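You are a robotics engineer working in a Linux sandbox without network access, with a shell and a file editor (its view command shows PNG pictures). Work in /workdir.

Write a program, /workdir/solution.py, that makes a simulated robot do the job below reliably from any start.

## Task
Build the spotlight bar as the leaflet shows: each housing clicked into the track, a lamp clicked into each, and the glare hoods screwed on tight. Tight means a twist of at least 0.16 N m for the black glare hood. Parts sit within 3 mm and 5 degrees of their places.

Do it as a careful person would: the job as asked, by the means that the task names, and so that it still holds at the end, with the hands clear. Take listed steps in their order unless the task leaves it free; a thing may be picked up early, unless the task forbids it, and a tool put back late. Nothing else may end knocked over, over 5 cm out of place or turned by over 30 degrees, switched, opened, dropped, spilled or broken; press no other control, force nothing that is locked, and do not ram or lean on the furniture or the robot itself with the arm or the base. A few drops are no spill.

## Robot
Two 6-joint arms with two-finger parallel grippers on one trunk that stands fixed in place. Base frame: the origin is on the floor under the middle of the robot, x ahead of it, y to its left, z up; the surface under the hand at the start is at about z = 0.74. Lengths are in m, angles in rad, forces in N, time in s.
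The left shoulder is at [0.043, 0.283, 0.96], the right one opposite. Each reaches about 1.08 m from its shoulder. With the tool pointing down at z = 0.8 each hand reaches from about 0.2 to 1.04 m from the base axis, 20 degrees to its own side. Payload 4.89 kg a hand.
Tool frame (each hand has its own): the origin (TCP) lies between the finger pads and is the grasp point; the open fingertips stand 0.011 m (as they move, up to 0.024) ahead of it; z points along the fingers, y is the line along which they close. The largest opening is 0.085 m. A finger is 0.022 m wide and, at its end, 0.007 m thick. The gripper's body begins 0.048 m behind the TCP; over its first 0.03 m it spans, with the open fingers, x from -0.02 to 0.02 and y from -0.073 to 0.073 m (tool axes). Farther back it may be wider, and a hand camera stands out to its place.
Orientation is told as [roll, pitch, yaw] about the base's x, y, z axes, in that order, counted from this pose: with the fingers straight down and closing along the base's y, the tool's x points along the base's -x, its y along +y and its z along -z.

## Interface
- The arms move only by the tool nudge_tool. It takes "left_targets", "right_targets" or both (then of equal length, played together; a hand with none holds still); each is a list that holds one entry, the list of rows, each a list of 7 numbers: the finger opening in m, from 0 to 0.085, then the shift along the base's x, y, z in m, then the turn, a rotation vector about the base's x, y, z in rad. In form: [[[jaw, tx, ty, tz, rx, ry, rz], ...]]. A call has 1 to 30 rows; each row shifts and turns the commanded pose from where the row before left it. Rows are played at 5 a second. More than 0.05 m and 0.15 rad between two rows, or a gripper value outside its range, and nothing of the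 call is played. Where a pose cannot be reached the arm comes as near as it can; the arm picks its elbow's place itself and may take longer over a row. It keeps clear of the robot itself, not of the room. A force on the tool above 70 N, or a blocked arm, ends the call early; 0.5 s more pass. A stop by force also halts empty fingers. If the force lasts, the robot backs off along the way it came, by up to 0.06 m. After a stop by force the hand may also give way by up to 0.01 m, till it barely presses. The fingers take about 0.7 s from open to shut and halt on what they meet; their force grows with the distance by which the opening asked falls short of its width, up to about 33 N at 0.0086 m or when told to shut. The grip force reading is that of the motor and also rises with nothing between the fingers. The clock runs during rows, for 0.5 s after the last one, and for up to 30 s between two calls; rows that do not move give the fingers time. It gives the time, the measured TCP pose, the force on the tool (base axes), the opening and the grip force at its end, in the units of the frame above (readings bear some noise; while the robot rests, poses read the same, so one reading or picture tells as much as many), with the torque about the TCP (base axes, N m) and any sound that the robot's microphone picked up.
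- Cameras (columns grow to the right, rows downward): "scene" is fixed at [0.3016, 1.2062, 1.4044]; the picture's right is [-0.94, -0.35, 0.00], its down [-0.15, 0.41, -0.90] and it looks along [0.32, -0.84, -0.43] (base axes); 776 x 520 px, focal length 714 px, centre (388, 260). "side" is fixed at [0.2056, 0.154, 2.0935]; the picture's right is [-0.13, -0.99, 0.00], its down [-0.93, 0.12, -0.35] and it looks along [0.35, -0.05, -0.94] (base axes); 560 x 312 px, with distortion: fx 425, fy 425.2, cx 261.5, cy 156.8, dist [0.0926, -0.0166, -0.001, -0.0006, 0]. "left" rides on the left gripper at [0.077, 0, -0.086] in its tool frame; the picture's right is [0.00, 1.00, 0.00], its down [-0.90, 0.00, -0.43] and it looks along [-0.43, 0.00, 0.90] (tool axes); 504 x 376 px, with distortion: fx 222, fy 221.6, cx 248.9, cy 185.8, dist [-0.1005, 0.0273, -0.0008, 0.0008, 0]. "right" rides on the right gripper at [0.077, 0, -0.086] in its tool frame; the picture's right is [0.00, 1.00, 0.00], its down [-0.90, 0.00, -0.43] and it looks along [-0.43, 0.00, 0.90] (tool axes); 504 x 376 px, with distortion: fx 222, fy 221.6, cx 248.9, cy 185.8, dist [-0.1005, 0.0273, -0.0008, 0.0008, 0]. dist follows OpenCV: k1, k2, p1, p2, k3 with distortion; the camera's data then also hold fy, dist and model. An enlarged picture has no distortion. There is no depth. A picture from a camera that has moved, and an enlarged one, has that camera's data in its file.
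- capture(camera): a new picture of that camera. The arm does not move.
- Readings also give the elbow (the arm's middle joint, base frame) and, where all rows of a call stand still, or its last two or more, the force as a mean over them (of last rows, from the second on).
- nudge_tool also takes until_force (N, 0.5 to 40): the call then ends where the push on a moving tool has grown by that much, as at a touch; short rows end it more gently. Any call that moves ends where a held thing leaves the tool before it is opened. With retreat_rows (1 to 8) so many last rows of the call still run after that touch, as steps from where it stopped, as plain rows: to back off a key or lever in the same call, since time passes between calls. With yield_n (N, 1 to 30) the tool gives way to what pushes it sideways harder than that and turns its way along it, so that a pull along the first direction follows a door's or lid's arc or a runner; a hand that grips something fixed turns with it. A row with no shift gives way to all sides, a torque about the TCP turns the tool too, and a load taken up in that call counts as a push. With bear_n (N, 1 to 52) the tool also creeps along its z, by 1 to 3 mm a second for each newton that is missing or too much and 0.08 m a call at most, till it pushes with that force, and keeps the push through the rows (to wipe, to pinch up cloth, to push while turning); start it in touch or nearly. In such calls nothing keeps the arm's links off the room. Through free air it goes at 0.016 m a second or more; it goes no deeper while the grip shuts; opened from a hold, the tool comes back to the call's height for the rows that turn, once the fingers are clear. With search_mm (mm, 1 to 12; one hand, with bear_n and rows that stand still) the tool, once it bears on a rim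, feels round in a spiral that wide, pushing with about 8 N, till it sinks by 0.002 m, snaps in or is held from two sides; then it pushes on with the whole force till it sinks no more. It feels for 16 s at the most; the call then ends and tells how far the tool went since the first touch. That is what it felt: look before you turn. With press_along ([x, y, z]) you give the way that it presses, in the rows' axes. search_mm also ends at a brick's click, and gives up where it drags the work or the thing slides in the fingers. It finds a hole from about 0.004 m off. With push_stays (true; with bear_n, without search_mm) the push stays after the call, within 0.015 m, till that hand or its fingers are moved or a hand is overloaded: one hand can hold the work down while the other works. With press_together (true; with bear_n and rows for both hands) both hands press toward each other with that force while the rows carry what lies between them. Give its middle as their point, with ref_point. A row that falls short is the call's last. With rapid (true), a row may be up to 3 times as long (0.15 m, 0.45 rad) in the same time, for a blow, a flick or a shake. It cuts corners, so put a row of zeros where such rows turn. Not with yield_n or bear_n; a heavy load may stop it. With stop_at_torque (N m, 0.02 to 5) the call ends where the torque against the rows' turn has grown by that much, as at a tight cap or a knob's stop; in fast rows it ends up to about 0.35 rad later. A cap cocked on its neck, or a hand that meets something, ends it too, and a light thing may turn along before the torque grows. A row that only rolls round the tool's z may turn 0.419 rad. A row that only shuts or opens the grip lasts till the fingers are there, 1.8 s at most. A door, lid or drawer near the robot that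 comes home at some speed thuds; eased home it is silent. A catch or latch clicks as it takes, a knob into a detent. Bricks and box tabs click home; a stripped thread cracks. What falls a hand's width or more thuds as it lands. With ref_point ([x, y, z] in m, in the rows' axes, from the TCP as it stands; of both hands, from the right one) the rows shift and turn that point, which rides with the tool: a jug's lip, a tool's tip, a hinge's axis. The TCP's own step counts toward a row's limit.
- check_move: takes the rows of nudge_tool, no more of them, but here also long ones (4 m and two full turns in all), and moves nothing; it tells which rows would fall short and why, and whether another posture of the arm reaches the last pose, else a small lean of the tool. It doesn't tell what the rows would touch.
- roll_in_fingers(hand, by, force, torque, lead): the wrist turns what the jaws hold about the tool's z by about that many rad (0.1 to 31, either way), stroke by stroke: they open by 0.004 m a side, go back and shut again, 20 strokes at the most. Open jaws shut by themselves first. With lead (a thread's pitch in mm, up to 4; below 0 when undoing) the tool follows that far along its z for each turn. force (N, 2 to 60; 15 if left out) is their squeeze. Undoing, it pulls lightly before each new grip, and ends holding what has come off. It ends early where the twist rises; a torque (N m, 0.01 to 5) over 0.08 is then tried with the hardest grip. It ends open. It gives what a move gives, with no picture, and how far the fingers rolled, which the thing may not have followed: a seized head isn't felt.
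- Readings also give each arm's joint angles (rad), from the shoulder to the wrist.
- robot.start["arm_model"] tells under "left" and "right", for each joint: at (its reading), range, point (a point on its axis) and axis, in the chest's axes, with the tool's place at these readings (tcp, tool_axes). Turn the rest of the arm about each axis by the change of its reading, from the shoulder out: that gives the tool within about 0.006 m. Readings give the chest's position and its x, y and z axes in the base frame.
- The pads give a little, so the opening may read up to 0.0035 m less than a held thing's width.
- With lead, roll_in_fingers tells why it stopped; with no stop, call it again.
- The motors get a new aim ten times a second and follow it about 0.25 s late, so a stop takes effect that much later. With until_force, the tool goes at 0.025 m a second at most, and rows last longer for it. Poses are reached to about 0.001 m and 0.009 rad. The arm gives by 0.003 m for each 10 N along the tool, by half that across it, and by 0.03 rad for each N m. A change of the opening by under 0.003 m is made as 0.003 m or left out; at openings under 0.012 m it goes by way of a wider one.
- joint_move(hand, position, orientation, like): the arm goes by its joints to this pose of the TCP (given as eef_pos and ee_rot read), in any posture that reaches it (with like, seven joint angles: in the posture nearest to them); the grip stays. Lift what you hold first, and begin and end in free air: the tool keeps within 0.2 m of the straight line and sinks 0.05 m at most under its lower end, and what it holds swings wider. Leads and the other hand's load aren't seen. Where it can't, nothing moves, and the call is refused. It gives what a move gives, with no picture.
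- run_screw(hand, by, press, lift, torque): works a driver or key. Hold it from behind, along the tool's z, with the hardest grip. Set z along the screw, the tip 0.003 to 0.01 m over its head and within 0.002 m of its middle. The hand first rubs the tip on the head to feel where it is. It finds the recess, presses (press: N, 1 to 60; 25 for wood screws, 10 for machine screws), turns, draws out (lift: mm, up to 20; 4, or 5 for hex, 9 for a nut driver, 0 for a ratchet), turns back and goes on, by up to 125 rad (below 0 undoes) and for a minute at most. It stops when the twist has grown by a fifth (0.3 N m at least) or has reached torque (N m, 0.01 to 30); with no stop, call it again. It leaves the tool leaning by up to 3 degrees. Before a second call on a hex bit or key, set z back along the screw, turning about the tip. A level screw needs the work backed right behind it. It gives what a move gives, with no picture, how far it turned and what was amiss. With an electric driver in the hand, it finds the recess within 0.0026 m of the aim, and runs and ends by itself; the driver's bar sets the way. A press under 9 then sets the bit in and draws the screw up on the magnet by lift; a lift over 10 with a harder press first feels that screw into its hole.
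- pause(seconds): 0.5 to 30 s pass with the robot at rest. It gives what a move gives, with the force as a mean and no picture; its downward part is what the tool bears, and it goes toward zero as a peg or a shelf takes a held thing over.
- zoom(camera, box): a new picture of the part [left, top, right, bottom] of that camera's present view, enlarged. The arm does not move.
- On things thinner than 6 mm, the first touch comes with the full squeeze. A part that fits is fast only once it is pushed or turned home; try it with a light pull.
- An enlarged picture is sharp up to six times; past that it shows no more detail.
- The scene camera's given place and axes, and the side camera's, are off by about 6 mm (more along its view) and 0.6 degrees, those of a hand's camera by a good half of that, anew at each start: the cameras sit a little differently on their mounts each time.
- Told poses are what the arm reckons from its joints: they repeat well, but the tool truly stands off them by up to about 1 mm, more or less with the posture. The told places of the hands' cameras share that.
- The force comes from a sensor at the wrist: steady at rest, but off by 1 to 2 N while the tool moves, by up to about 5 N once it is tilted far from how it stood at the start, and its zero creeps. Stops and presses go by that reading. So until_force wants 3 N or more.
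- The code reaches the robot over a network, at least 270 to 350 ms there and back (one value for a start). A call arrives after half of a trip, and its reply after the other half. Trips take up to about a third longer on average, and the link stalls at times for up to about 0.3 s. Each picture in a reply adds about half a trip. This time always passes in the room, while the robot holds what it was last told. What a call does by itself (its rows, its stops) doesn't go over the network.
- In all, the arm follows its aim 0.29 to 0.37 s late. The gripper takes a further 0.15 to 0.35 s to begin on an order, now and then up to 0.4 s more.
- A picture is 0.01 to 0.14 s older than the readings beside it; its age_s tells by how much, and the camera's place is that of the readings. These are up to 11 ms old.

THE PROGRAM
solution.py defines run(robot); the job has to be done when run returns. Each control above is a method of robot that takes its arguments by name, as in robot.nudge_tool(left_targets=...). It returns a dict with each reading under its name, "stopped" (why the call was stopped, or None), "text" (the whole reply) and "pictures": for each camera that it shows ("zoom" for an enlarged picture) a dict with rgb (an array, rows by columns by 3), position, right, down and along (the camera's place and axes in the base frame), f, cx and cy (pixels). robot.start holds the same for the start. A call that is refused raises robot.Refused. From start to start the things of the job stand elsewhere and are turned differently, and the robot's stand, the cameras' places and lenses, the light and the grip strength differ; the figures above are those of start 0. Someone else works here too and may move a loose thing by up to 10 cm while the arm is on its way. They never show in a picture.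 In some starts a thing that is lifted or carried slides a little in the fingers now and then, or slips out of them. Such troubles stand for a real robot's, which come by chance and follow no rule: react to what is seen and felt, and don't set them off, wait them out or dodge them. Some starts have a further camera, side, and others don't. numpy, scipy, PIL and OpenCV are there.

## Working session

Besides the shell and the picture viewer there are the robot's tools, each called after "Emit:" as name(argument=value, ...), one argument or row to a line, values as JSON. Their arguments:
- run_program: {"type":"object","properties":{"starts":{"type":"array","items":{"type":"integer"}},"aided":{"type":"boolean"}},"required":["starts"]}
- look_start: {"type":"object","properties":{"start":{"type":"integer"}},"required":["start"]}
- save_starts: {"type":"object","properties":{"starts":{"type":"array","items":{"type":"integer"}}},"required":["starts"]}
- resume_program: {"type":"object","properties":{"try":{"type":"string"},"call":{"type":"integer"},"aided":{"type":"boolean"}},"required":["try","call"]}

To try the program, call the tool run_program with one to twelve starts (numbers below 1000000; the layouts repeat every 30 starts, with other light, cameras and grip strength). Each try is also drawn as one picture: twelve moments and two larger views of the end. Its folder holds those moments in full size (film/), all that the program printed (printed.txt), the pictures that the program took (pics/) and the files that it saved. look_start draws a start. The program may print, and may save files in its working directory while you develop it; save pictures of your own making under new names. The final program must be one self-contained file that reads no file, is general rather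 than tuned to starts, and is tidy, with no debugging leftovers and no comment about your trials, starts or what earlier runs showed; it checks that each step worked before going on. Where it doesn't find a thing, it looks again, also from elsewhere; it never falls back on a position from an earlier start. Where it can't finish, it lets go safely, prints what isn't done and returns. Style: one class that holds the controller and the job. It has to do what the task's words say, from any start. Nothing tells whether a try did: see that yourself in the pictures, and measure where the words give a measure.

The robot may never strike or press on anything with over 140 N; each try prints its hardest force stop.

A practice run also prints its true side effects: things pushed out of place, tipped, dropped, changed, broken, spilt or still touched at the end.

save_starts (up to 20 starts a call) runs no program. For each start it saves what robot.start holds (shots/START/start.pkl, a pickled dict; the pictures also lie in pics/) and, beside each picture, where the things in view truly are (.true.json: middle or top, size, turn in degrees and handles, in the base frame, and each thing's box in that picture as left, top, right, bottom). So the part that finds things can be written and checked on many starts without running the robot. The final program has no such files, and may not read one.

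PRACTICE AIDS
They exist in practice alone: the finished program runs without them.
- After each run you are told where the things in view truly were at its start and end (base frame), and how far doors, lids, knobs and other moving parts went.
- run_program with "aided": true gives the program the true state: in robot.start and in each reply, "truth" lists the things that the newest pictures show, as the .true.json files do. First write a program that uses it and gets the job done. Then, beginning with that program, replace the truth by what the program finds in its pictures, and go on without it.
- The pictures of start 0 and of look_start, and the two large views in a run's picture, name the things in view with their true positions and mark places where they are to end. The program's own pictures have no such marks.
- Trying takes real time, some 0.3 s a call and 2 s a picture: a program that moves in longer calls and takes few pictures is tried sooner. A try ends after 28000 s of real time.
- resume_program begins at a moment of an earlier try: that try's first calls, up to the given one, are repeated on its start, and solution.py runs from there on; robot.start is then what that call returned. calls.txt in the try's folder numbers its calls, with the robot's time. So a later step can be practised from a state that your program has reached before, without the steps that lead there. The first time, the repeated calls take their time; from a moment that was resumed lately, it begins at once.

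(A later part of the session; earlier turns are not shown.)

```bash
cd /workdir && cat src/d_vision.py src/e_find.py
```

```text
    # ------------------------------------------------------------------ pictures

    def view(self, hand, picture):
        return SimpleNamespace(
            hand=hand, image=picture["rgb"], focal=np.array([picture["f"], picture.get("fy", picture["f"])]),
            centre=np.array([picture["cx"], picture["cy"]]) - 0.5, lens=picture.get("dist"),
            tool=self.tool(hand), opening=self.width(hand),
            load=[Thing(load.kind, self.tool(hand) @ load.in_hand) for load in [self.held[hand]] if load])

    def camera(self, view):
        return view.tool @ self.mount[view.hand]

    @staticmethod
    def pixels(view, points):
        """Where points given in the camera's frame show in its picture."""
        flat = points[..., :2] / np.maximum(points[..., 2:], 1e-3)
        if view.lens is not None:
            k1, k2, p1, p2, k3 = view.lens
            x, y = np.moveaxis(np.clip(flat, -3, 3), -1, 0)
            r = x * x + y * y
            gain = 1 + r * (k1 + r * (k2 + r * k3))
            flat = np.stack([x * gain + 2 * p1 * x * y + p2 * (r + 2 * x * x),
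                             y * gain + p1 * (r + 2 * y * y) + 2 * p2 * x * y], -1)
        return flat * view.focal + view.centre

    def in_picture(self, view, points, border=4):
        shown = self.pixels(view, points)
        inside = (shown > border).all(-1) & (shown < np.array(view.image.shape[1::-1]) - 1 - border).all(-1)
        return inside & (np.linalg.norm(points[..., :2], axis=-1) < 1.7 * points[..., 2])

    def look(self, hand, places=None, margin=0.03):
        """A picture from the hand's camera: the whole view, or the part round these places enlarged."""
        if places is None:
            return self.view(hand, self.note(self.robot.capture(camera=hand))["pictures"][hand])
        whole = self.lenses[hand]
        size = np.array(whole.image.shape[1::-1], float)
        seen = carry(inverse(self.tool(hand) @ self.mount[hand]), np.reshape(places, (-1, 3)))
        shown, spare = self.pixels(whole, seen), margin * whole.focal / np.maximum(seen[:, 2:], 0.05)
        low, high = (shown - spare).min(0), (shown + spare).max(0)
        half = size / 2 * np.clip(((high - low) / size).max(), 1 / 6, 0.85)
        middle = np.clip((low + high) / 2, half, size - half)
        box = [int(round(v)) for v in (*(middle - half), *(middle + half))]
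        return self.view(hand, self.note(self.robot.zoom(camera=hand, box=box))["pictures"]["zoom"])

    # ------------------------------------------------------------------ fitting a part's edges to pictures

    @staticmethod
    def outline(edges, eye):
        """Where a part's edges lie as seen from `eye`, the way out across them, and which of them show."""
        points, tangents, first, second = (edges[:, i:i + 3] for i in (0, 3, 6, 9))
        radius, mode = edges[:, 12:13], edges[:, 13]
        sight = eye - points
        facing = [(normal * unit(sight)).sum(1) for normal in (first, second)]
        sight = sight - tangents * (sight * tangents).sum(1, keepdims=True)
        out = np.cross(tangents, unit(sight))
        out *= np.sign((out * (second + first * (mode == OUTLINE)[:, None])).sum(1, keepdims=True))
        shows = np.where(mode == OUTLINE, facing[0] * facing[1] < 0, facing[0] > mode)
        near = np.minimum(radius / np.maximum(np.linalg.norm(sight, axis=1, keepdims=True), 1e-6), 1)
        return points + radius * (out * np.sqrt(1 - near ** 2) + unit(sight) * near), out, shows

    def unhidden(self, view, points, things, own=None):
        """Which of these points, lying on the thing `own`, neither the gripper nor the things hide."""
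        eye = self.camera(view)[:3, 3]
        sight, depths = unit(eye - points), np.arange(0.05, 0.15, 0.004)
        in_gripper = gripper_distance(carry(inverse(view.tool), eye - sight[:, None] * depths[:, None]), view.opening)
        free = ~((in_gripper < 0) & (depths < np.linalg.norm(eye - points, axis=1, keepdims=True))).any(1)
        steps = np.concatenate([np.geomspace(0.002, 0.02, 9), np.arange(0.026, 0.22, 0.007)])
        for thing in set(things):
            near = free & (np.linalg.norm(np.cross(centre(thing) - points, sight), axis=1) < thing.shape.span)
            ray = points[near, None] + sight[near, None] * steps[:, None]
            free[near] = distance(thing, ray).min(1, initial=1) > (-0.0005 if thing is own else 0.001)
        return free

    @staticmethod
    def find_edges(view, places, normals, tones, colours, reach):
        """The offsets along the normals to the likeliest edges of the right tone, and their steepness."""
        offsets = np.arange(-np.ceil(reach) - 2, np.ceil(reach) + 2.1, 0.5)
        rows, image, profile = np.arange(len(places)), view.image @ CHANNELS, 0
        for along in (-1.2, 0, 1.2):
            start = places + along * normals[:, ::-1] * [1, -1]
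            grid = (start[:, None] + offsets[:, None] * normals[:, None]).astype(np.float32)
            strip = cv2.remap(image, grid[..., 0], grid[..., 1], cv2.INTER_CUBIC, borderMode=cv2.BORDER_REPLICATE)
            profile = profile + strip[rows, :, colours.astype(int)] / 3
        slope = 2 * ndimage.gaussian_filter1d(profile, 1.6, order=1, axis=1)
        slope = np.where(tones[:, None] == 0, np.abs(slope), -tones[:, None] * slope)
        inner = slope[:, 1:-1]
        peaks = np.where((inner >= slope[:, :-2]) & (inner > slope[:, 2:]), np.maximum(inner, 0), 0)
        best = (np.sqrt(peaks) * np.exp(-0.85 * (offsets[1:-1] / reach) ** 2)).argmax(1)
        a, b, c = (slope[rows, best + k] for k in range(3))
        return offsets[best + 1] + np.clip(0.25 * (a - c) / np.minimum(a - 2 * b + c, -1e-6), -0.5, 0.5), peaks[rows, best]

    def match(self, thing, view, reach, hiding):
        """Measures, for each edge sample that shows, how far the picture's edge lies from the model's."""
        edges, camera = thing.shape.edges, self.camera(view)
        points, out, shows = self.outline(edges, carry(inverse(thing.pose), camera[:3, 3]))
        points, to_camera = carry(thing.pose, points), inverse(camera)
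        shows &= self.in_picture(view, carry(to_camera, points))
        shows[shows] = self.unhidden(view, points[shows], [*hiding, *view.load * (thing.in_hand is None)], thing)
        if shows.sum() < 6:
            return None
        points, edges, out = points[shows], edges[shows], out[shows]
        places = self.pixels(view, carry(to_camera, points))
        flow = np.stack([self.pixels(view, carry(to_camera, points + 1e-5 * axis)) - places for axis in np.eye(3)], 2) / 1e-5
        tangents, outward = (np.einsum("nij,nj->ni", flow, v @ thing.pose[:3, :3].T) for v in (edges[:, 3:6], out))
        normals = unit(tangents[:, ::-1] * [1, -1])
        normals *= np.sign((normals * outward).sum(1, keepdims=True))
        gradient = np.einsum("ni,nij->nj", normals, flow)
        scale = np.median(np.linalg.norm(gradient, axis=1))
        reach = max(2.0, reach * scale)
        offsets, steepness = self.find_edges(view, places, normals, edges[:, 14], edges[:, 15], reach)
        return SimpleNamespace(points=points, places=places, gradient=gradient, offsets=offsets,
                               steepness=steepness, noise=max(np.hypot(0.3, 0.00012 * scale), reach / 6),
                               good=(steepness > 2.5) & (np.abs(offsets) < np.hypot(0.8, 0.0004 * scale)))

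    def fit(self, group, views, slack, reaches=(6, 4, 2.5, 1.5, 1, 0.7), hiding=(), calibrate=False):
        """Moves things as one so that their edges meet those in the views; returns the share that do.

        `slack` is how far they may be off sideways and in height (m), in tilt and in yaw (rad), or else a
        6 x 6 matrix whose columns are their likely shifts and turns. `reaches` (mm) are the distances over
        which edges are sought, round by round. With `calibrate` the camera's mount is fitted too."""
        if np.ndim(slack) == 1:
            slack = np.diag(np.array(slack)[[0, 0, 1, 2, 2, 3]])
        hand, starts = views[0].hand, [thing.pose for thing in group]
        mount, middle = self.mount[hand], centre(group[0])
        mount_slack = np.repeat([0.003, 0.005], 3) * calibrate
        view_slack = np.repeat([0.0003, 0.001], 3) * (len(views) > 1)
        total = np.zeros(12 + 6 * len(views))
        for reach in (*reaches, None):
            seen = [(i, match) for i, view in enumerate(views) for thing in group
                    if (match := self.match(thing, view, (reach or reaches[-1]) * MM, [*group, *hiding]))]
            if not seen:
                return 0.0
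            if reach is None:
                good = np.concatenate([match.good for _, match in seen])
                return good.sum() / max(len(good), 30)
            blocks = []
            for i, match in seen:
                camera = self.camera(views[i])
                gradient, local = match.gradient @ camera[:3, :3], carry(inverse(camera), match.points)
                by_camera = -np.hstack([gradient, np.cross(local, gradient)])
                block = np.zeros((len(local), len(total)))
                block[:, :6] = np.hstack([match.gradient, np.cross(match.points - middle, match.gradient)]) @ slack
                block[:, 6:12], block[:, 12 + 6 * i:18 + 6 * i] = by_camera * mount_slack, by_camera * view_slack
                blocks.append(np.c_[block / match.noise, match.offsets / match.noise,
                                    np.clip((match.steepness - 1.5) / 6, 0, 1)])
            table = np.vstack(blocks)
            jacobian, offsets, trust = table[:, :-2], table[:, -2], table[:, -1]
            total[12:] = 0
            step = np.zeros_like(total)
            for bound in (4, 3, 2, 1.5, 1.5, 1.5):
                weighted = jacobian.T * (0.3 * trust / (1 + ((offsets - jacobian @ step) / bound) ** 2))
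                step = np.linalg.solve(weighted @ jacobian + np.eye(len(total)), weighted @ offsets - total)
            total += step
            shift, spin = np.split(slack @ total[:6], 2)
            for thing, start in zip(group, starts):
                thing.pose = frame(middle + shift - turn(spin) @ middle, turn(spin)) @ start
            if calibrate:
                shift, spin = np.split(mount_slack * total[6:12], 2)
                self.mount[hand] = mount @ frame(shift, turn(spin))

    # ------------------------------------------------------------------ finding things on the table

    def tones_seen(self, view, height):
        """The table's map at this height as a view shows it (+1 white, -1 black), and how well it does."""
        points, camera = np.dstack([MAP, np.full(MAP.shape[:2], self.table + height)]), self.camera(view)
        seen = carry(inverse(camera), points)
        grid = self.pixels(view, seen).astype(np.float32)
        colour = cv2.remap(view.image.astype(np.float32), grid[..., 0], grid[..., 1], cv2.INTER_LINEAR)
        free = np.zeros(points[::3, ::3].shape[:2], np.float32)
        inside = self.in_picture(view, seen)
        free[inside[::3, ::3]] = self.unhidden(view, points[::3, ::3][inside[::3, ::3]], view.load)
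        free = inside & (cv2.resize(cv2.erode(free, np.ones((3, 3))), inside.shape[::-1]) > 0.99)
        steep = free * unit(camera[:3, 3] - points)[..., 2] ** 6
        warmth = colour[..., RED] / (colour[..., BLUE] + 1)
        wood = np.median(colour[(steep > 0.3) & (warmth >= np.median(warmth[steep > 0.3]))], axis=0)
        red, _, blue = np.moveaxis(colour / wood, -1, 0)
        white = np.clip((blue - 1.15 * np.clip(red, 0.7, 1)) / 0.33, 0, 1)
        return white - (1 - white) * np.clip((0.9 - red) / 0.55, 0, 1), steep

    def tone_map(self, views, height):
        tones, weights = np.stack([self.tones_seen(view, height) for view in views], 1)
        return ((tones * weights).sum(0) / (weights.sum(0) + 1e-6)).astype(np.float32)

    @staticmethod
    def footprint(shape, rest):
        """The tones of a thing that rests so, seen from above, and the cells that it and a margin cover."""
        span = np.arange(-(count := shape.span // CELL + 4), count + 1) * CELL
        x, y, z = np.meshgrid(span, span, np.arange(0.109, 0, -0.003), indexing="ij")
        points = carry(inverse(rest), np.stack([x, y, z], -1))
        inside = shape.distance(points) < 0.0008
        top = np.take_along_axis(points, inside.argmax(2)[..., None, None], 2)[:, :, 0]
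        solid = ndimage.binary_fill_holes(inside.any(2))
        tone = shape.tone(top) * solid
        return np.nan_to_num(tone), ndimage.binary_dilation(solid, iterations=4) & np.isfinite(tone)

    def proposals(self, tones, kind, rest):
        """The poses at which a thing that rests so matches the map, the best first."""
        shape = PARTS[kind]
        pattern, cover = (a.astype(np.float32) for a in self.footprint(shape, rest))
        middle = ((len(pattern) - 1) / 2,) * 2
        yaws = np.arange(-np.pi, np.pi, 0.012 / shape.span)
        if kind in ("lamp", "hood") and abs(rest[2, 2]) > 0.99:
            yaws = yaws[:1]
        elif rest[2, 2] > 0.99:
            yaws = yaws[np.abs(yaws) < (0.6 if kind == "leaflet" else 1.6)]
        scores = []
        for yaw in yaws:
            spin = cv2.getRotationMatrix2D(middle, np.degrees(yaw), 1)
            turned, covered = (cv2.warpAffine(a, spin, a.shape) for a in (pattern, cover))
            turned -= covered * turned.sum() / covered.sum()
            spread = cv2.filter2D(tones ** 2, -1, covered) - cv2.filter2D(tones, -1, covered) ** 2 / covered.sum()
            scores.append(cv2.filter2D(tones, -1, turned) / np.sqrt((turned ** 2).sum() * (spread + 0.02 * covered.sum())))
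        best, which = np.max(scores, 0), np.argmax(scores, 0)
        cells = map(tuple, np.argwhere((best == ndimage.maximum_filter(best, 11)) & (best > 0.3)))
        return [frame((*MAP[cell], self.table), turn(Z * yaws[which[cell]])) @ rest
                for cell in sorted(cells, key=lambda cell: -best[cell])]

    def best_views(self, thing, views, count=3):
        """The views that show a thing from nearest by, with nothing in the way."""
        middle, top = centre(thing), centre(thing)[None] + Z * 0.06
        showing = [view for view in views if self.in_picture(view, carry(inverse(self.camera(view)), middle), 25)
                   and self.unhidden(view, top, self.others(thing))[0]]
        return sorted(showing, key=lambda view: np.linalg.norm(self.camera(view)[:3, 3] - middle))[:count]

    @staticmethod
    def resting_slack(thing, sideways):
        """The likely shifts and turns of a thing that rests on the table."""
        axis = thing.pose[:3, 2]
        slack = np.diag([sideways, sideways, 0.0002, 0.002, 0.002, min(sideways / thing.shape.span, 0.15)])
        if abs(axis[2]) < 0.9:
            slack[3:, 3:5] = np.transpose([0.12 * axis, 0.02 * np.cross(axis, Z)])
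        return slack

    def confirm(self, thing, views):
        """Fits a thing that is roughly known to the views that show it best; returns the share of its edges found."""
        shares, poses, start = [], [], thing.pose
        reaches = (30, 20, 12, 8, 5, 3, 2) if thing.kind == "leaflet" else (12, 8, 5, 3, 2, 1)
        for view in self.best_views(thing, views):
            self.put(thing, start)
            shares.append(self.fit(self.group(thing), [view], self.resting_slack(thing, 0.01), reaches, self.things))
            poses.append(thing.pose)
        if not shares:
            return 0.0
        share = np.mean(sorted(shares)[-2:])
        self.put(thing, poses[np.argmax(shares - 0.1 * np.arange(len(shares)))] if share > LIKELY else start)
        return share

    def sight(self, thing, view):
        """Fits a loose part to a close view, if need be in height and tilt too; returns the share of its edges found."""
        share, probe = self.confirm(thing, [view]), Thing(thing.kind, thing.pose)
        if share < 0.8:
            free = self.fit([probe], [view], (0.004, 0.003, 0.1, 0.1), (8, 5, 3, 2, 1.5, 1), self.others(thing))
            if free > max(share + 0.1, FOUND) and not self.is_sunk(probe, thing):
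                thing.pose, share = probe.pose, free
        return share

    def agreement(self, thing, views):
        """The share of a part's edges that are found where they are due, in the two views that show most of them."""
        slack = (0.001, 0.001, 0.01, 0.005)
        shares = [self.fit([Thing(thing.kind, thing.pose)], [view], slack, (3, 2, 1.5, 1), self.others(thing))
                  for view in self.best_views(thing, views, 4)]
        return np.mean(sorted([0, 0] + shares)[-2:])

    def is_taken(self, thing):
        """Tells whether a thing would be where another one is known to be."""
        middle = centre(thing)[None]
        return self.is_sunk(thing) or any(
            distance(other, middle)[0] < 0.008 or np.linalg.norm(centre(other) - middle) < 0.028
            for other in self.things if other.kind != "block")

    def is_sunk(self, thing, ignore=None):
        """Tells whether a part would reach into the table, the track or a loose thing."""
        points, others = surface(thing), [other for other in self.loose("leaflet", *STEPS) if other is not ignore]
        return thing.kind in STEPS and (
            points[:, 2].min() < self.table - 0.007 or distance(self.track, points).min() < -0.003
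            or any((distance(other, points) < -0.004).mean() > 0.12 for other in others))

    def is_borne(self, thing):
        """Tells whether a part would rest on something."""
        points = surface(thing)
        return min(points[:, 2].min() - self.table, self.gap(np.pad(points, ((0, 0), (0, 1))))) < 0.006

    def seek_resting(self, views, maps, kind, rest, height):
        """Things of a kind that may rest so, anywhere on the table, each with the share of its edges found."""
        found = (Thing(kind, pose) for pose in self.proposals(maps(height), kind, rest))
        found = itertools.islice(itertools.filterfalse(self.is_taken, found), 60 if kind == "lamp" else 20)
        shares = {thing: self.confirm(thing, views) for thing in found}
        return {thing: self.agreement(thing, views) if self.calibrated and kind in STEPS else share
                for thing, share in shares.items() if share > LIKELY and not self.is_taken(thing)}

    def surprise(self, view):
        """For each line of sight to the table's map: the height at which it meets what is known,
        the tone seen along it, and by how much that differs from the tone that is due."""
        (tones, weights), eye = self.tones_seen(view, 0), self.camera(view)[:3, 3]
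        ends = np.dstack([MAP, np.full(MAP.shape[:2], self.table)])
        rays, levels = (eye - ends) / (eye[2] - self.table), np.arange(0.15, 0, -0.003)
        heights, due = np.where(weights > 0.01, 0.0, 1.0), np.zeros_like(tones)
        for thing in self.things:
            near = np.linalg.norm(np.cross(centre(thing) - ends, unit(rays)), axis=2) < thing.shape.span
            near &= heights < 1
            points = carry(inverse(thing.pose), ends[near, None] + rays[near, None] * levels[:, None])
            inside = thing.shape.distance(points) < 0.0008
            first = inside.argmax(1)
            top, tone = levels[first] * inside.any(1), thing.shape.tone(points[np.arange(len(first)), first])
            due[near], heights[near] = np.where(top > heights[near], (tone, top), (due[near], heights[near]))
        return eye, np.where(np.isnan(due), 1.0, heights), tones, np.nan_to_num(tones - due) ** 2

    def gains(self, kind, places, rotations, surprises, caution):
        """How much better the views are explained with a part at each of these poses."""
        *vectors, due = skin(kind)
        points, normals = (np.float32(v) @ np.float32(rotations).transpose(0, 2, 1) for v in vectors)
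        points += places[:, None] - Z * self.table
        total = -3 * (points[..., 2] < -0.003).mean(1)
        for eye, heights, tones, errors in surprises:
            sight = np.float32(eye - Z * self.table) - points
            cells = (points[..., :2] - sight[..., :2] * points[..., 2:] / sight[..., 2:] - MAP[0, 0]) / CELL + 0.5
            cells = np.ravel_multi_index(np.moveaxis(cells.astype(int), 2, 0), MAP.shape[:2], mode="clip")
            facing = np.maximum((normals * unit(sight[:, :1])).sum(2), 0) * (points[..., 2] > heights.take(cells))
            total += 4 * (facing * (errors.take(cells) - caution * (tones.take(cells) - due) ** 2)).mean(1) / len(surprises)
        return total

    def guesses(self, kind, spot, surprises):
        """Poses of any kind near a spot at which a part explains the views, the best first."""
        shape, random, climbers = PARTS[kind], self.random, np.arange(20)
        places = (*spot, self.table) + random.uniform((-0.055, -0.055, 0.01), (0.055, 0.055, 0.14), (4000, 3))
        rotations = Rotation.from_quat(random.normal(size=(4000, 4))).as_matrix()
        best = np.argsort(-self.gains(kind, places, rotations, surprises, 0.4))[climbers]
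        for spread in np.geomspace(1, 0.1, 14):
            steps = random.normal(size=(len(climbers), 30, 6)) * spread
            steps[:, 0] = 0
            shifts, turns = np.split(steps.reshape(-1, 6), 2, axis=1)
            places = np.repeat(places[best], 30, axis=0) + 0.2 * shape.span * shifts
            rotations = Rotation.from_rotvec(0.5 * turns).as_matrix() @ np.repeat(rotations[best], 30, axis=0)
            gains = self.gains(kind, places, rotations, surprises, 1 - 0.5 * spread)
            best = gains.reshape(-1, 30).argmax(1) + 30 * climbers
        return [frame(places[i], rotations[i]) @ frame(-shape.middle)
                for i in best[np.argsort(-gains[best])] if gains[i] > 0.05]

    def seek_fallen(self, views, kind, spots):
        """Parts of a kind that may lie in any pose at these spots, each with the share of its edges found."""
        surprises, found = {id(view): self.surprise(view) for view in views}, []
        for spot in spots:
            near = self.best_views(Thing(kind, frame((*spot, self.table))), views, 5)
            for pose in self.guesses(kind, spot, [surprises[id(view)] for view in near])[:8] if near[1:] else ():
                thing = Thing(kind, pose)
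                showing, slack = self.best_views(thing, views, 4), (0.004, 0.005, 0.15, 0.15)
                if showing[1:] and self.fit([thing], showing, slack, (8, 5, 3, 2, 1.5, 1), self.things) > 0.45:
                    found.append(thing)
        return {thing: self.agreement(thing, views) for thing in found if self.is_borne(thing)}

    def searches(self, views, maps, kind, thorough):
        """The finds of one search after the other: in the seats, on the table, and round where a part was lost."""
        lost = kind in STEPS and kind in self.last_seen and self.calibrated
        if lost:
            seated = [Thing(kind, self.on_seat(kind, seat)) for seat in self.open_seats(kind)]
            yield {thing: self.agreement(thing, views) for thing in seated}
        for rest, height in PARTS[kind].rests:
            yield self.seek_resting(views, maps, kind, rest, height)
        for spots in (SPOTS[:9], SPOTS[9:])[:1 + thorough] if lost else ():
            yield self.seek_fallen(views, kind, self.last_seen[kind] + spots)

    def seek(self, views, maps, kind, thorough):
        """Seeks the missing things of a kind. Doubtful finds count only when all searches have failed."""
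        shares, searches = {}, self.searches(views, maps, kind, thorough)
        while self.missing(kind) and (found := next(searches, None)) is not None:
            shares.update(found)
            self.accept(shares, SURE if self.calibrated else FOUND)
        if thorough:
            self.accept(shares, LIKELY)

    def accept(self, shares, needed):
        """Notes the best of these finds, as far as such things are missing."""
        for thing in sorted(shares, key=shares.get, reverse=True):
            if (self.missing(thing.kind) and shares[thing] > needed and not self.is_sunk(thing)
                    and all(np.linalg.norm(centre(other) - centre(thing)) > 0.022 for other in self.known(thing.kind))):
                self.add(thing)

    def add(self, thing):
        """Notes a thing that is found; a part that has dropped straight into a seat is left there."""
        if thing.kind == "hood" and thing.pose[2, 2] < 0:
            thing.pose = tipped(thing, X * np.pi)
        self.things.append(thing)
        for seat in self.open_seats(thing.kind) if thing.kind in STEPS else ():
            seated = self.on_seat(thing.kind, seat)
            if thing.pose[2, 2] > 0.997 and np.linalg.norm(thing.pose[:3, 3] - seated[:3, 3]) < 0.0035:
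                thing.pose = seated
                self.seats[seat].append(thing)
                if thing.kind != "hood" and self.has_clicked():
                    self.note_fast(seat)

    def seek_bar(self, views, maps):
        """Finds the track, with whatever is built into it; tells whether it did."""
        (rest, height), along, found = self.track.shape.rests[0], self.track.pose[:3, 0], [(0.0, self.track.pose)]
        for pose in self.proposals(maps(height), "track", rest)[:5]:
            self.put(self.track, spun(pose, np.pi * (pose[:3, 0] @ along < 0)))
            found.append((self.confirm(self.track, views), self.track.pose))
        share, pose = max(found, key=lambda entry: entry[0])
        self.put(self.track, pose)
        return share > FOUND

    def seek_block(self, views):
        """Finds the lamps' block by the lamps that stand in it."""
        lamps = np.array([thing.pose[:3, 3] for thing in self.known("lamp")
                          if thing.pose[2, 2] > 0.9 and 0.015 < thing.pose[2, 3] - self.table < 0.023]).reshape(-1, 3)
        holes = np.outer([-1, 0, 1], X * HOLE_PITCH * MM)

        def holds_them(block):
            apart = carry(block.pose, holes)[:, None, :2] - lamps[:, :2]
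            return (np.linalg.norm(apart, axis=2).min(0) < 0.012).all()

        if len(lamps) and not any(map(holds_them, self.known("block"))):
            blocks = [Thing("block", frame((*lamps[0, :2], self.table), turn(Z * yaw)) @ frame(hole))
                      for yaw in np.arange(0, np.pi, 0.1) for hole in holes]
            blocks = sorted(filter(holds_them, blocks), key=lambda block: self.confirm(block, views))
            self.things = [thing for thing in self.things if thing.kind != "block"] + (blocks[-1:] or self.known("block"))

    def survey(self, again=False):
        """Pictures of the whole table from above; when taken `again`, from other places."""
        views = []
        for hand, side in zip(HANDS, (1, -1)):
            self.make_way(hand)
            for x, y in SURVEY[again]:
                if self.travel(hand, frame((x, side * y, self.table + 0.34 - 0.04 * again), DOWN)):
                    views.append(self.look(hand))
        return views

    def take_stock(self, views, thorough=False):
        """Checks the known things in these views and seeks the others; tells whether all are known then."""
        maps = functools.cache(lambda height: self.tone_map(views, height))
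        for thing in self.loose("leaflet", *STEPS):
            if self.confirm(thing, views) < LIKELY:
                self.forget(thing)
        self.bar_known = self.confirm(self.track, views) > 0.82 or self.seek_bar(views, maps)
        for parts in self.seats:
            if self.bar_known and parts and parts[-1] not in self.fast and self.agreement(parts[-1], views) < LIKELY:
                self.forget(parts.pop())
        for kind in ("leaflet", "housing", "hood", "lamp"):
            self.seek(views, maps, kind, thorough)
        self.seek_block(views)
        return self.bar_known and not any(self.missing(kind) for kind in ("leaflet", *STEPS))

    def look_round(self):
        views = self.survey()
        if not self.take_stock(views):
            views += self.survey(again=True)
            self.take_stock(views, thorough=True)
        return views

    def calibrate(self, hand):
        """Learns how the hand's camera sits on it, and the table's height, from views all round the track."""
        self.make_way(hand)
        middle, views = centre(self.track), []
        for yaw, tilts in ((0, (0.44, -0.2)), (1.5, (0.3, -0.2)), (-1.5, (-0.2, 0.3))):
            for tilt in tilts[:5 - len(views)]:
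                rotation = turn(Z * yaw) @ turn(-Y * tilt) @ DOWN
                poses = (frame(middle - X * back - rotation @ carry(self.mount[hand], Z * 0.27), rotation)
                         for back in (0, 0.06, 0.12))
                if any(self.stance(hand, pose, WIDE, hover=0) is not None and self.travel(hand, pose) for pose in poses):
                    views.append(self.look(hand))
        mount, pose = self.mount[hand], self.track.pose
        if len(views) > 2 and self.fit(self.built(), views, (0.01, 0.001, 0.002, 0.03), (10, 6, 4, 2.5, 1.5, 1, 0.7),
                                       self.things, calibrate=True) > FOUND:
            self.table = self.track.pose[2, 3]
            return True
        self.mount[hand] = mount
        self.put(self.track, pose)
        return False
```

```bash
cd /workdir && cat src/f_plan.py; sed -n 225,245p src/b_parts.py; sed -n 1,16p src/c_motion.py
```

```text
    # ------------------------------------------------------------------ planning

    @staticmethod
    def grip(shape, lean):
        """The tool's pose on a part, in the part's frame, when it leans so far toward its camera's side."""
        rotation = turn(Y * lean) @ turn(Z * np.pi) @ DOWN
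        height = max(shape.grip, shape.floor + (shape.bite * np.cos(lean) + 0.011 * abs(np.sin(lean))) * (abs(lean) < 1.2))
        return frame(Z * min(height, shape.length + 0.002) - rotation[:, 2] * (fingertip(2 * shape.radius) - shape.bite),
                     rotation)

    def grips(self, thing, lean):
        """The tool's poses that take a thing as it rests with that lean and with the fingers level."""
        up = thing.pose[2, :3]
        if abs(up[2]) > 0.95:
            spins = np.arange(0, 12, 3 if thing.kind == "housing" else 1) * np.pi / 6
        else:
            spins = np.arctan2(up[1], up[0]) + np.array([0, np.pi])
        poses = [spun(thing.pose, spin) @ self.grip(thing.shape, lean) for spin in spins]
        tips = [(x, 0, fingertip(2 * thing.shape.radius)) for x in (-0.011, 0.011)]
        return [shifted(pose, Z * max(0, self.table + 0.0035 - carry(pose, tips)[:, 2].min()))
                for pose in poses if pose[2, 2] < -0.55]

    def placings(self, thing, in_hand, seat):
        """The tool's poses that hold a part in a seat; none while something else lies in it."""
        home, shape = self.home(thing.kind, seat), thing.shape
        balls = np.c_[carry(home, np.outer([0.15, 0.5, 0.85], Z * shape.length)), np.full(3, shape.radius)]
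        if self.gap(balls, [thing, *self.built()]) < 0.004:
            return []
        spins = (0, np.pi) if thing.kind == "housing" else np.arange(12) * np.pi / 6
        return [spun(home, spin) @ inverse(in_hand) for spin in spins]

    def stance(self, hand, pose, opening, ignore=(), hover=HOVER):
        """What it costs to come straight down to a pose, or None if the arm can't or there is no room."""
        joints = self.solve(hand, pose)
        above = joints if joints is None else self.solve(hand, shifted(pose, Z * hover), joints)
        if above is None:
            return None
        room = min(self.clearance(hand, shifted(pose, Z * hover * share), joints + share * (above - joints), opening, ignore)
                   for share in (0, 0.15, 0.5, 1))
        if room < 0.002:
            return None
        failures = sum(hand == other and np.linalg.norm(pose[:3, 3] - tried[:3, 3]) < 0.015 and angle_between(pose, tried) < 0.1
                       for other, tried in self.failed)
        return (2 * failures + max(0, 0.012 - room) * 300 + max(0, 0.7 - min(joints[2], above[2])) * 3
                + 0.1 * abs(joints[5]) + max(0, abs(joints[5]) - 2.6) * 3 + max(0, abs(np.cos(joints[4])) - 0.75) * 5)

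    def has_room(self, hand, pose, ignore):
        """A last check, less strict than the planning, of a pose that lies just below the hand."""
        joints, opening = self.solve(hand, pose, self.joints(hand), spare=0.04), max(self.jaw[hand], self.width(hand))
        return joints is not None and self.clearance(hand, pose, joints, opening, ignore) > -0.0005

    @staticmethod
    def cheapest(options):
        """The option (cost first) that costs least, or None."""
        return min((option for option in options if option[0] is not None), key=lambda option: option[0], default=None)

    def best_grip(self, hand, thing, poses):
        """The cost, the tool's pose and the opening of the best of these grips."""
        widths = 2 * thing.shape.radius + np.array([0.018, 0.009])
        return self.cheapest((cost + extra, pose, opening) for pose in poses for opening, extra in zip(widths, (0, 1))
                             if (cost := self.stance(hand, pose, opening, [thing])) is not None)

    def best_placing(self, hand, thing, in_hand, seats):
        """The cost, the tool's pose and the seat of the best way to build in a part that is held so."""
        opening = 2 * thing.shape.radius + 0.014
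        return self.cheapest((self.stance(hand, pose, opening, [thing, *self.seats[seat]], thing.shape.entry + HOVER), pose, seat)
                             for seat in seats for pose in self.placings(thing, in_hand, seat) if pose[2, 2] < -0.4)

    def direct(self, thing, seats):
        """The cost, hand, lean, tool's pose and opening of the best grip by which a part can be built in at once."""
        options = []
        for extra, lean in LEANS[bool(thing.kind == "housing" or thing.pose[2, 2] < 0.9)]:
            if options and self.cheapest(options)[0] < extra + 1:
                break
            for hand in HANDS:
                poses = self.grips(thing, lean)
                for poses in [[pose] for pose in poses] if thing.kind == "housing" else [poses]:
                    grip = self.best_grip(hand, thing, poses)
                    placing = grip and self.best_placing(hand, thing, inverse(grip[1]) @ thing.pose, seats)
                    if placing:
                        options.append((extra + grip[0] + placing[0], hand, lean, *grip[1:]))
        return self.cheapest(options)

    def free_spots(self, thing):
        """Places on the table with room round them, those near the thing and in easy reach first."""
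        spots = MAP[40:190:14, 60:360:14].reshape(-1, 2)
        points = np.c_[spots, np.full(len(spots), self.table + 0.02)]
        room = np.min([distance(other, points) for other in self.others(thing)], 0)
        cost = (np.linalg.norm(spots - centre(thing)[:2], axis=1) + np.linalg.norm(spots - EASY_REACH, axis=1)
                + 10 * np.maximum(0, 0.11 - room))
        return [spots[i] for i in np.argsort(cost) if room[i] > thing.shape.span + 0.012][:12]

    def rested(self, shape, pose):
        """The pose in which a part comes to rest once it is let go on the table."""
        axis, middle = pose[:3, 2], carry(pose, shape.middle) - Z * self.table
        rest = min((rest for rest, _ in shape.rests),
                   key=lambda rest: abs(rest[2, 2] - axis[2]) + abs(carry(rest, shape.middle)[2] - middle[2]))
        return frame((*middle[:2], self.table), turn(Z * np.arctan2(axis[0], -axis[1]))) @ rest

    def set_downs(self, hand, thing, in_hand, spot):
        """The costs and tool's poses of the ways to set a thing that is held so down at a spot."""
        options, shape, across = [], thing.shape, inverse(in_hand)[:3, 1]
        lying = frame(Z * shape.radius, turn(X * np.pi / 2)) @ frame(-shape.middle)
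        rests = [lying, spun(lying, np.pi)] + [frame()] * (thing.kind != "housing")
        for rest, yaw in itertools.product(rests, np.arange(8) * np.pi / 4):
            pose = spun(frame((*spot, self.table), turn(Z * yaw)) @ rest, -np.arctan2(across[1], across[0]))
            tool = pose @ inverse(in_hand)
            if tool[2, 2] < -0.55:
                tool[2, 3] += max(0, self.table - carry(pose, shape.edges[:, :3])[:, 2].min())
                options.append((self.stance(hand, tool, 2 * shape.radius + 0.014, [thing]), tool))
        return sorted((option for option in options if option[0] is not None), key=lambda option: option[0])

    def best_set_down(self, hand, thing, in_hand, seats):
        """A pose of the tool that sets a part down so that it can be built in from there."""
        start, found = thing.pose, None
        for spot in self.free_spots(thing):
            options = []
            for cost, tool in self.set_downs(hand, thing, in_hand, spot):
                thing.pose = self.rested(thing.shape, tool @ in_hand)
                if onward := self.direct(thing, seats) if seats else (0,):
                    options.append((cost + onward[0], tool))
            thing.pose = start
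            found = self.cheapest(options + [found] * bool(found))
            if found and found[0] < 3:
                break
        return found

    def relay(self, thing, seats):
        """The cost, hand, lean, tool's pose and opening of a grip by which a part can be set down better."""
        options = [(grip[0] + extra, hand, lean, *grip[1:]) for hand in HANDS for extra, lean in RELAY_LEANS
                   for pose in self.grips(thing, lean) if (grip := self.best_grip(hand, thing, [pose]))]
        return next((option for option in sorted(options, key=lambda option: option[0])[:6]
                     if self.best_set_down(option[1], thing, inverse(option[3]) @ thing.pose, seats)), None)

    def room_round(self, thing, shift=0.0):
        """How far a thing keeps from the others once it is shifted so."""
        return self.gap(np.pad(surface(thing) + shift, ((0, 0), (0, 1))), [thing])

    def pushes(self, thing, yaw):
        """The costs, hands and first poses of the ways to push a thing in this direction with shut fingers."""
        heading, fingers = frame(centre(thing), turn(Z * yaw)), gripper_balls(SHUT)
        leans = 0.5 * np.array([0 * X, X, -X, Y, -Y])
        for height, lean, spin in itertools.product((-0.005, 0.003, 0.011), leans, np.arange(4) * np.pi / 2):
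            rotation = turn(lean) @ turn(Z * spin) @ DOWN
            for back in np.arange(0.02, 0.09, 0.004):
                pose = heading @ frame((-back, 0, height), rotation) @ frame(-Z * fingertip(SHUT))
                if (distance(thing, carry(pose, fingers[:, :3])) - fingers[:, 3]).min() > 0.004:
                    break
            for hand in HANDS:
                costs = (self.stance(hand, shifted(pose, heading[:3, 0] * PUSH * share), SHUT, [thing] * (share > 0))
                         for share in (0, 0.3, 0.6, 1))
                costs = list(itertools.takewhile(lambda cost: cost is not None, costs))
                if len(costs) == 4:
                    yield costs[0] + 100 * height + np.linalg.norm(lean), hand, pose

    def best_push(self, thing):
        """The hand, the first pose and the way of the push that gets a thing most room; or None."""
        options, now = [], self.room_round(thing)
        for yaw in np.arange(16) * np.pi / 8:
            way = turn(Z * yaw) @ X * PUSH
            rooms = [self.room_round(thing, way * share) for share in (0.15, 0.35, 0.6, 0.95)]
            if now > -0.008 and min(rooms) > min(now, 0) - 0.001:
                options.append((0.2 * np.linalg.norm((centre(thing) + way)[:2] - EASY_REACH) - rooms[-1], yaw, way))
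        return next(((*push[1:], way) for _, yaw, way in sorted(options, key=lambda option: option[0])
                     if (push := self.cheapest(self.pushes(thing, yaw)))), None)
    points = np.stack([points[..., 0], np.abs(points[..., 1]), points[..., 2]], -1)
    half, tip = opening / 2 / MM, fingertip(opening) / MM
    return np.minimum.reduce([to_box(points, (-12, half - 1, tip - 42), (12, half + 15, tip + 1)),
                              to_box(points, (-21, half - 4, tip - 56), (21, half + 35, tip - 35)),
                              to_box(points, (-22, half - 18, -100), (22, 80, tip - 50)),
                              to_box(points, (-24, -45, -200), (24, 45, -45))])


def gripper_balls(opening):
    """Balls (x, y, z, radius) that cover the gripper and its camera."""
    half, tip = opening / 2 / MM, fingertip(opening) / MM
    finger = [(x, half + y, tip + z, r) for x in (-1, 0, 1) for x, y, z, r in (
        (7.5 * x, 3.5, -3.5, 3.5), (5 * x, 7, -11, 6.5), (5 * x, 7, -20, 6.5), (5 * x, 7, -30, 6.5),
        (11 * x, 7, -46, 10), (8 * x, 23, -47, 10))]
    finger += [(0, (half + 80) / 2, tip - 68, 15), (0, 58, -86, 15), (0, 22, -68, 24)]
    body = [(0, 0, -70, 24), (0, 0, -115, 41), (-42, 0, -100, 24), (55, 0, -115, 12), (84, 0, -98, 22)]
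    return np.array(finger + [(x, -y, z, r) for x, y, z, r in finger] + body) * MM


TABLE = 0.74
PARKED = {"left": frame((0.40, 0.56, 1.08), DOWN), "right": frame((0.40, -0.56, 1.08), DOWN)}
TURNING = [0, 1, 3, 4, 5, 6]
HOVER = 0.07
HOOD_OPEN = 0.068
SHUT = 0.004
PUSH = 0.06
EASY_REACH = np.array([0.58, 0.0])
PATIENCE = 7

# Costs and leans of the tool against a part's axis: for a part that stands, for one that is to be turned
# upright, and for one that is only to be set down elsewhere.
LEANS = ([(0, 0.0), (2, 0.35), (4, 0.6)], [(0, 0.785), (1, 0.62), (2, 0.95)])
RELAY_LEANS = [(0, np.pi / 2), (0.5, -np.pi / 2), (0.5, 1.15), (1, -2.0), (1, 0.785), (1, -2.36), (1.5, 2.36), (0, 0.0)]
```

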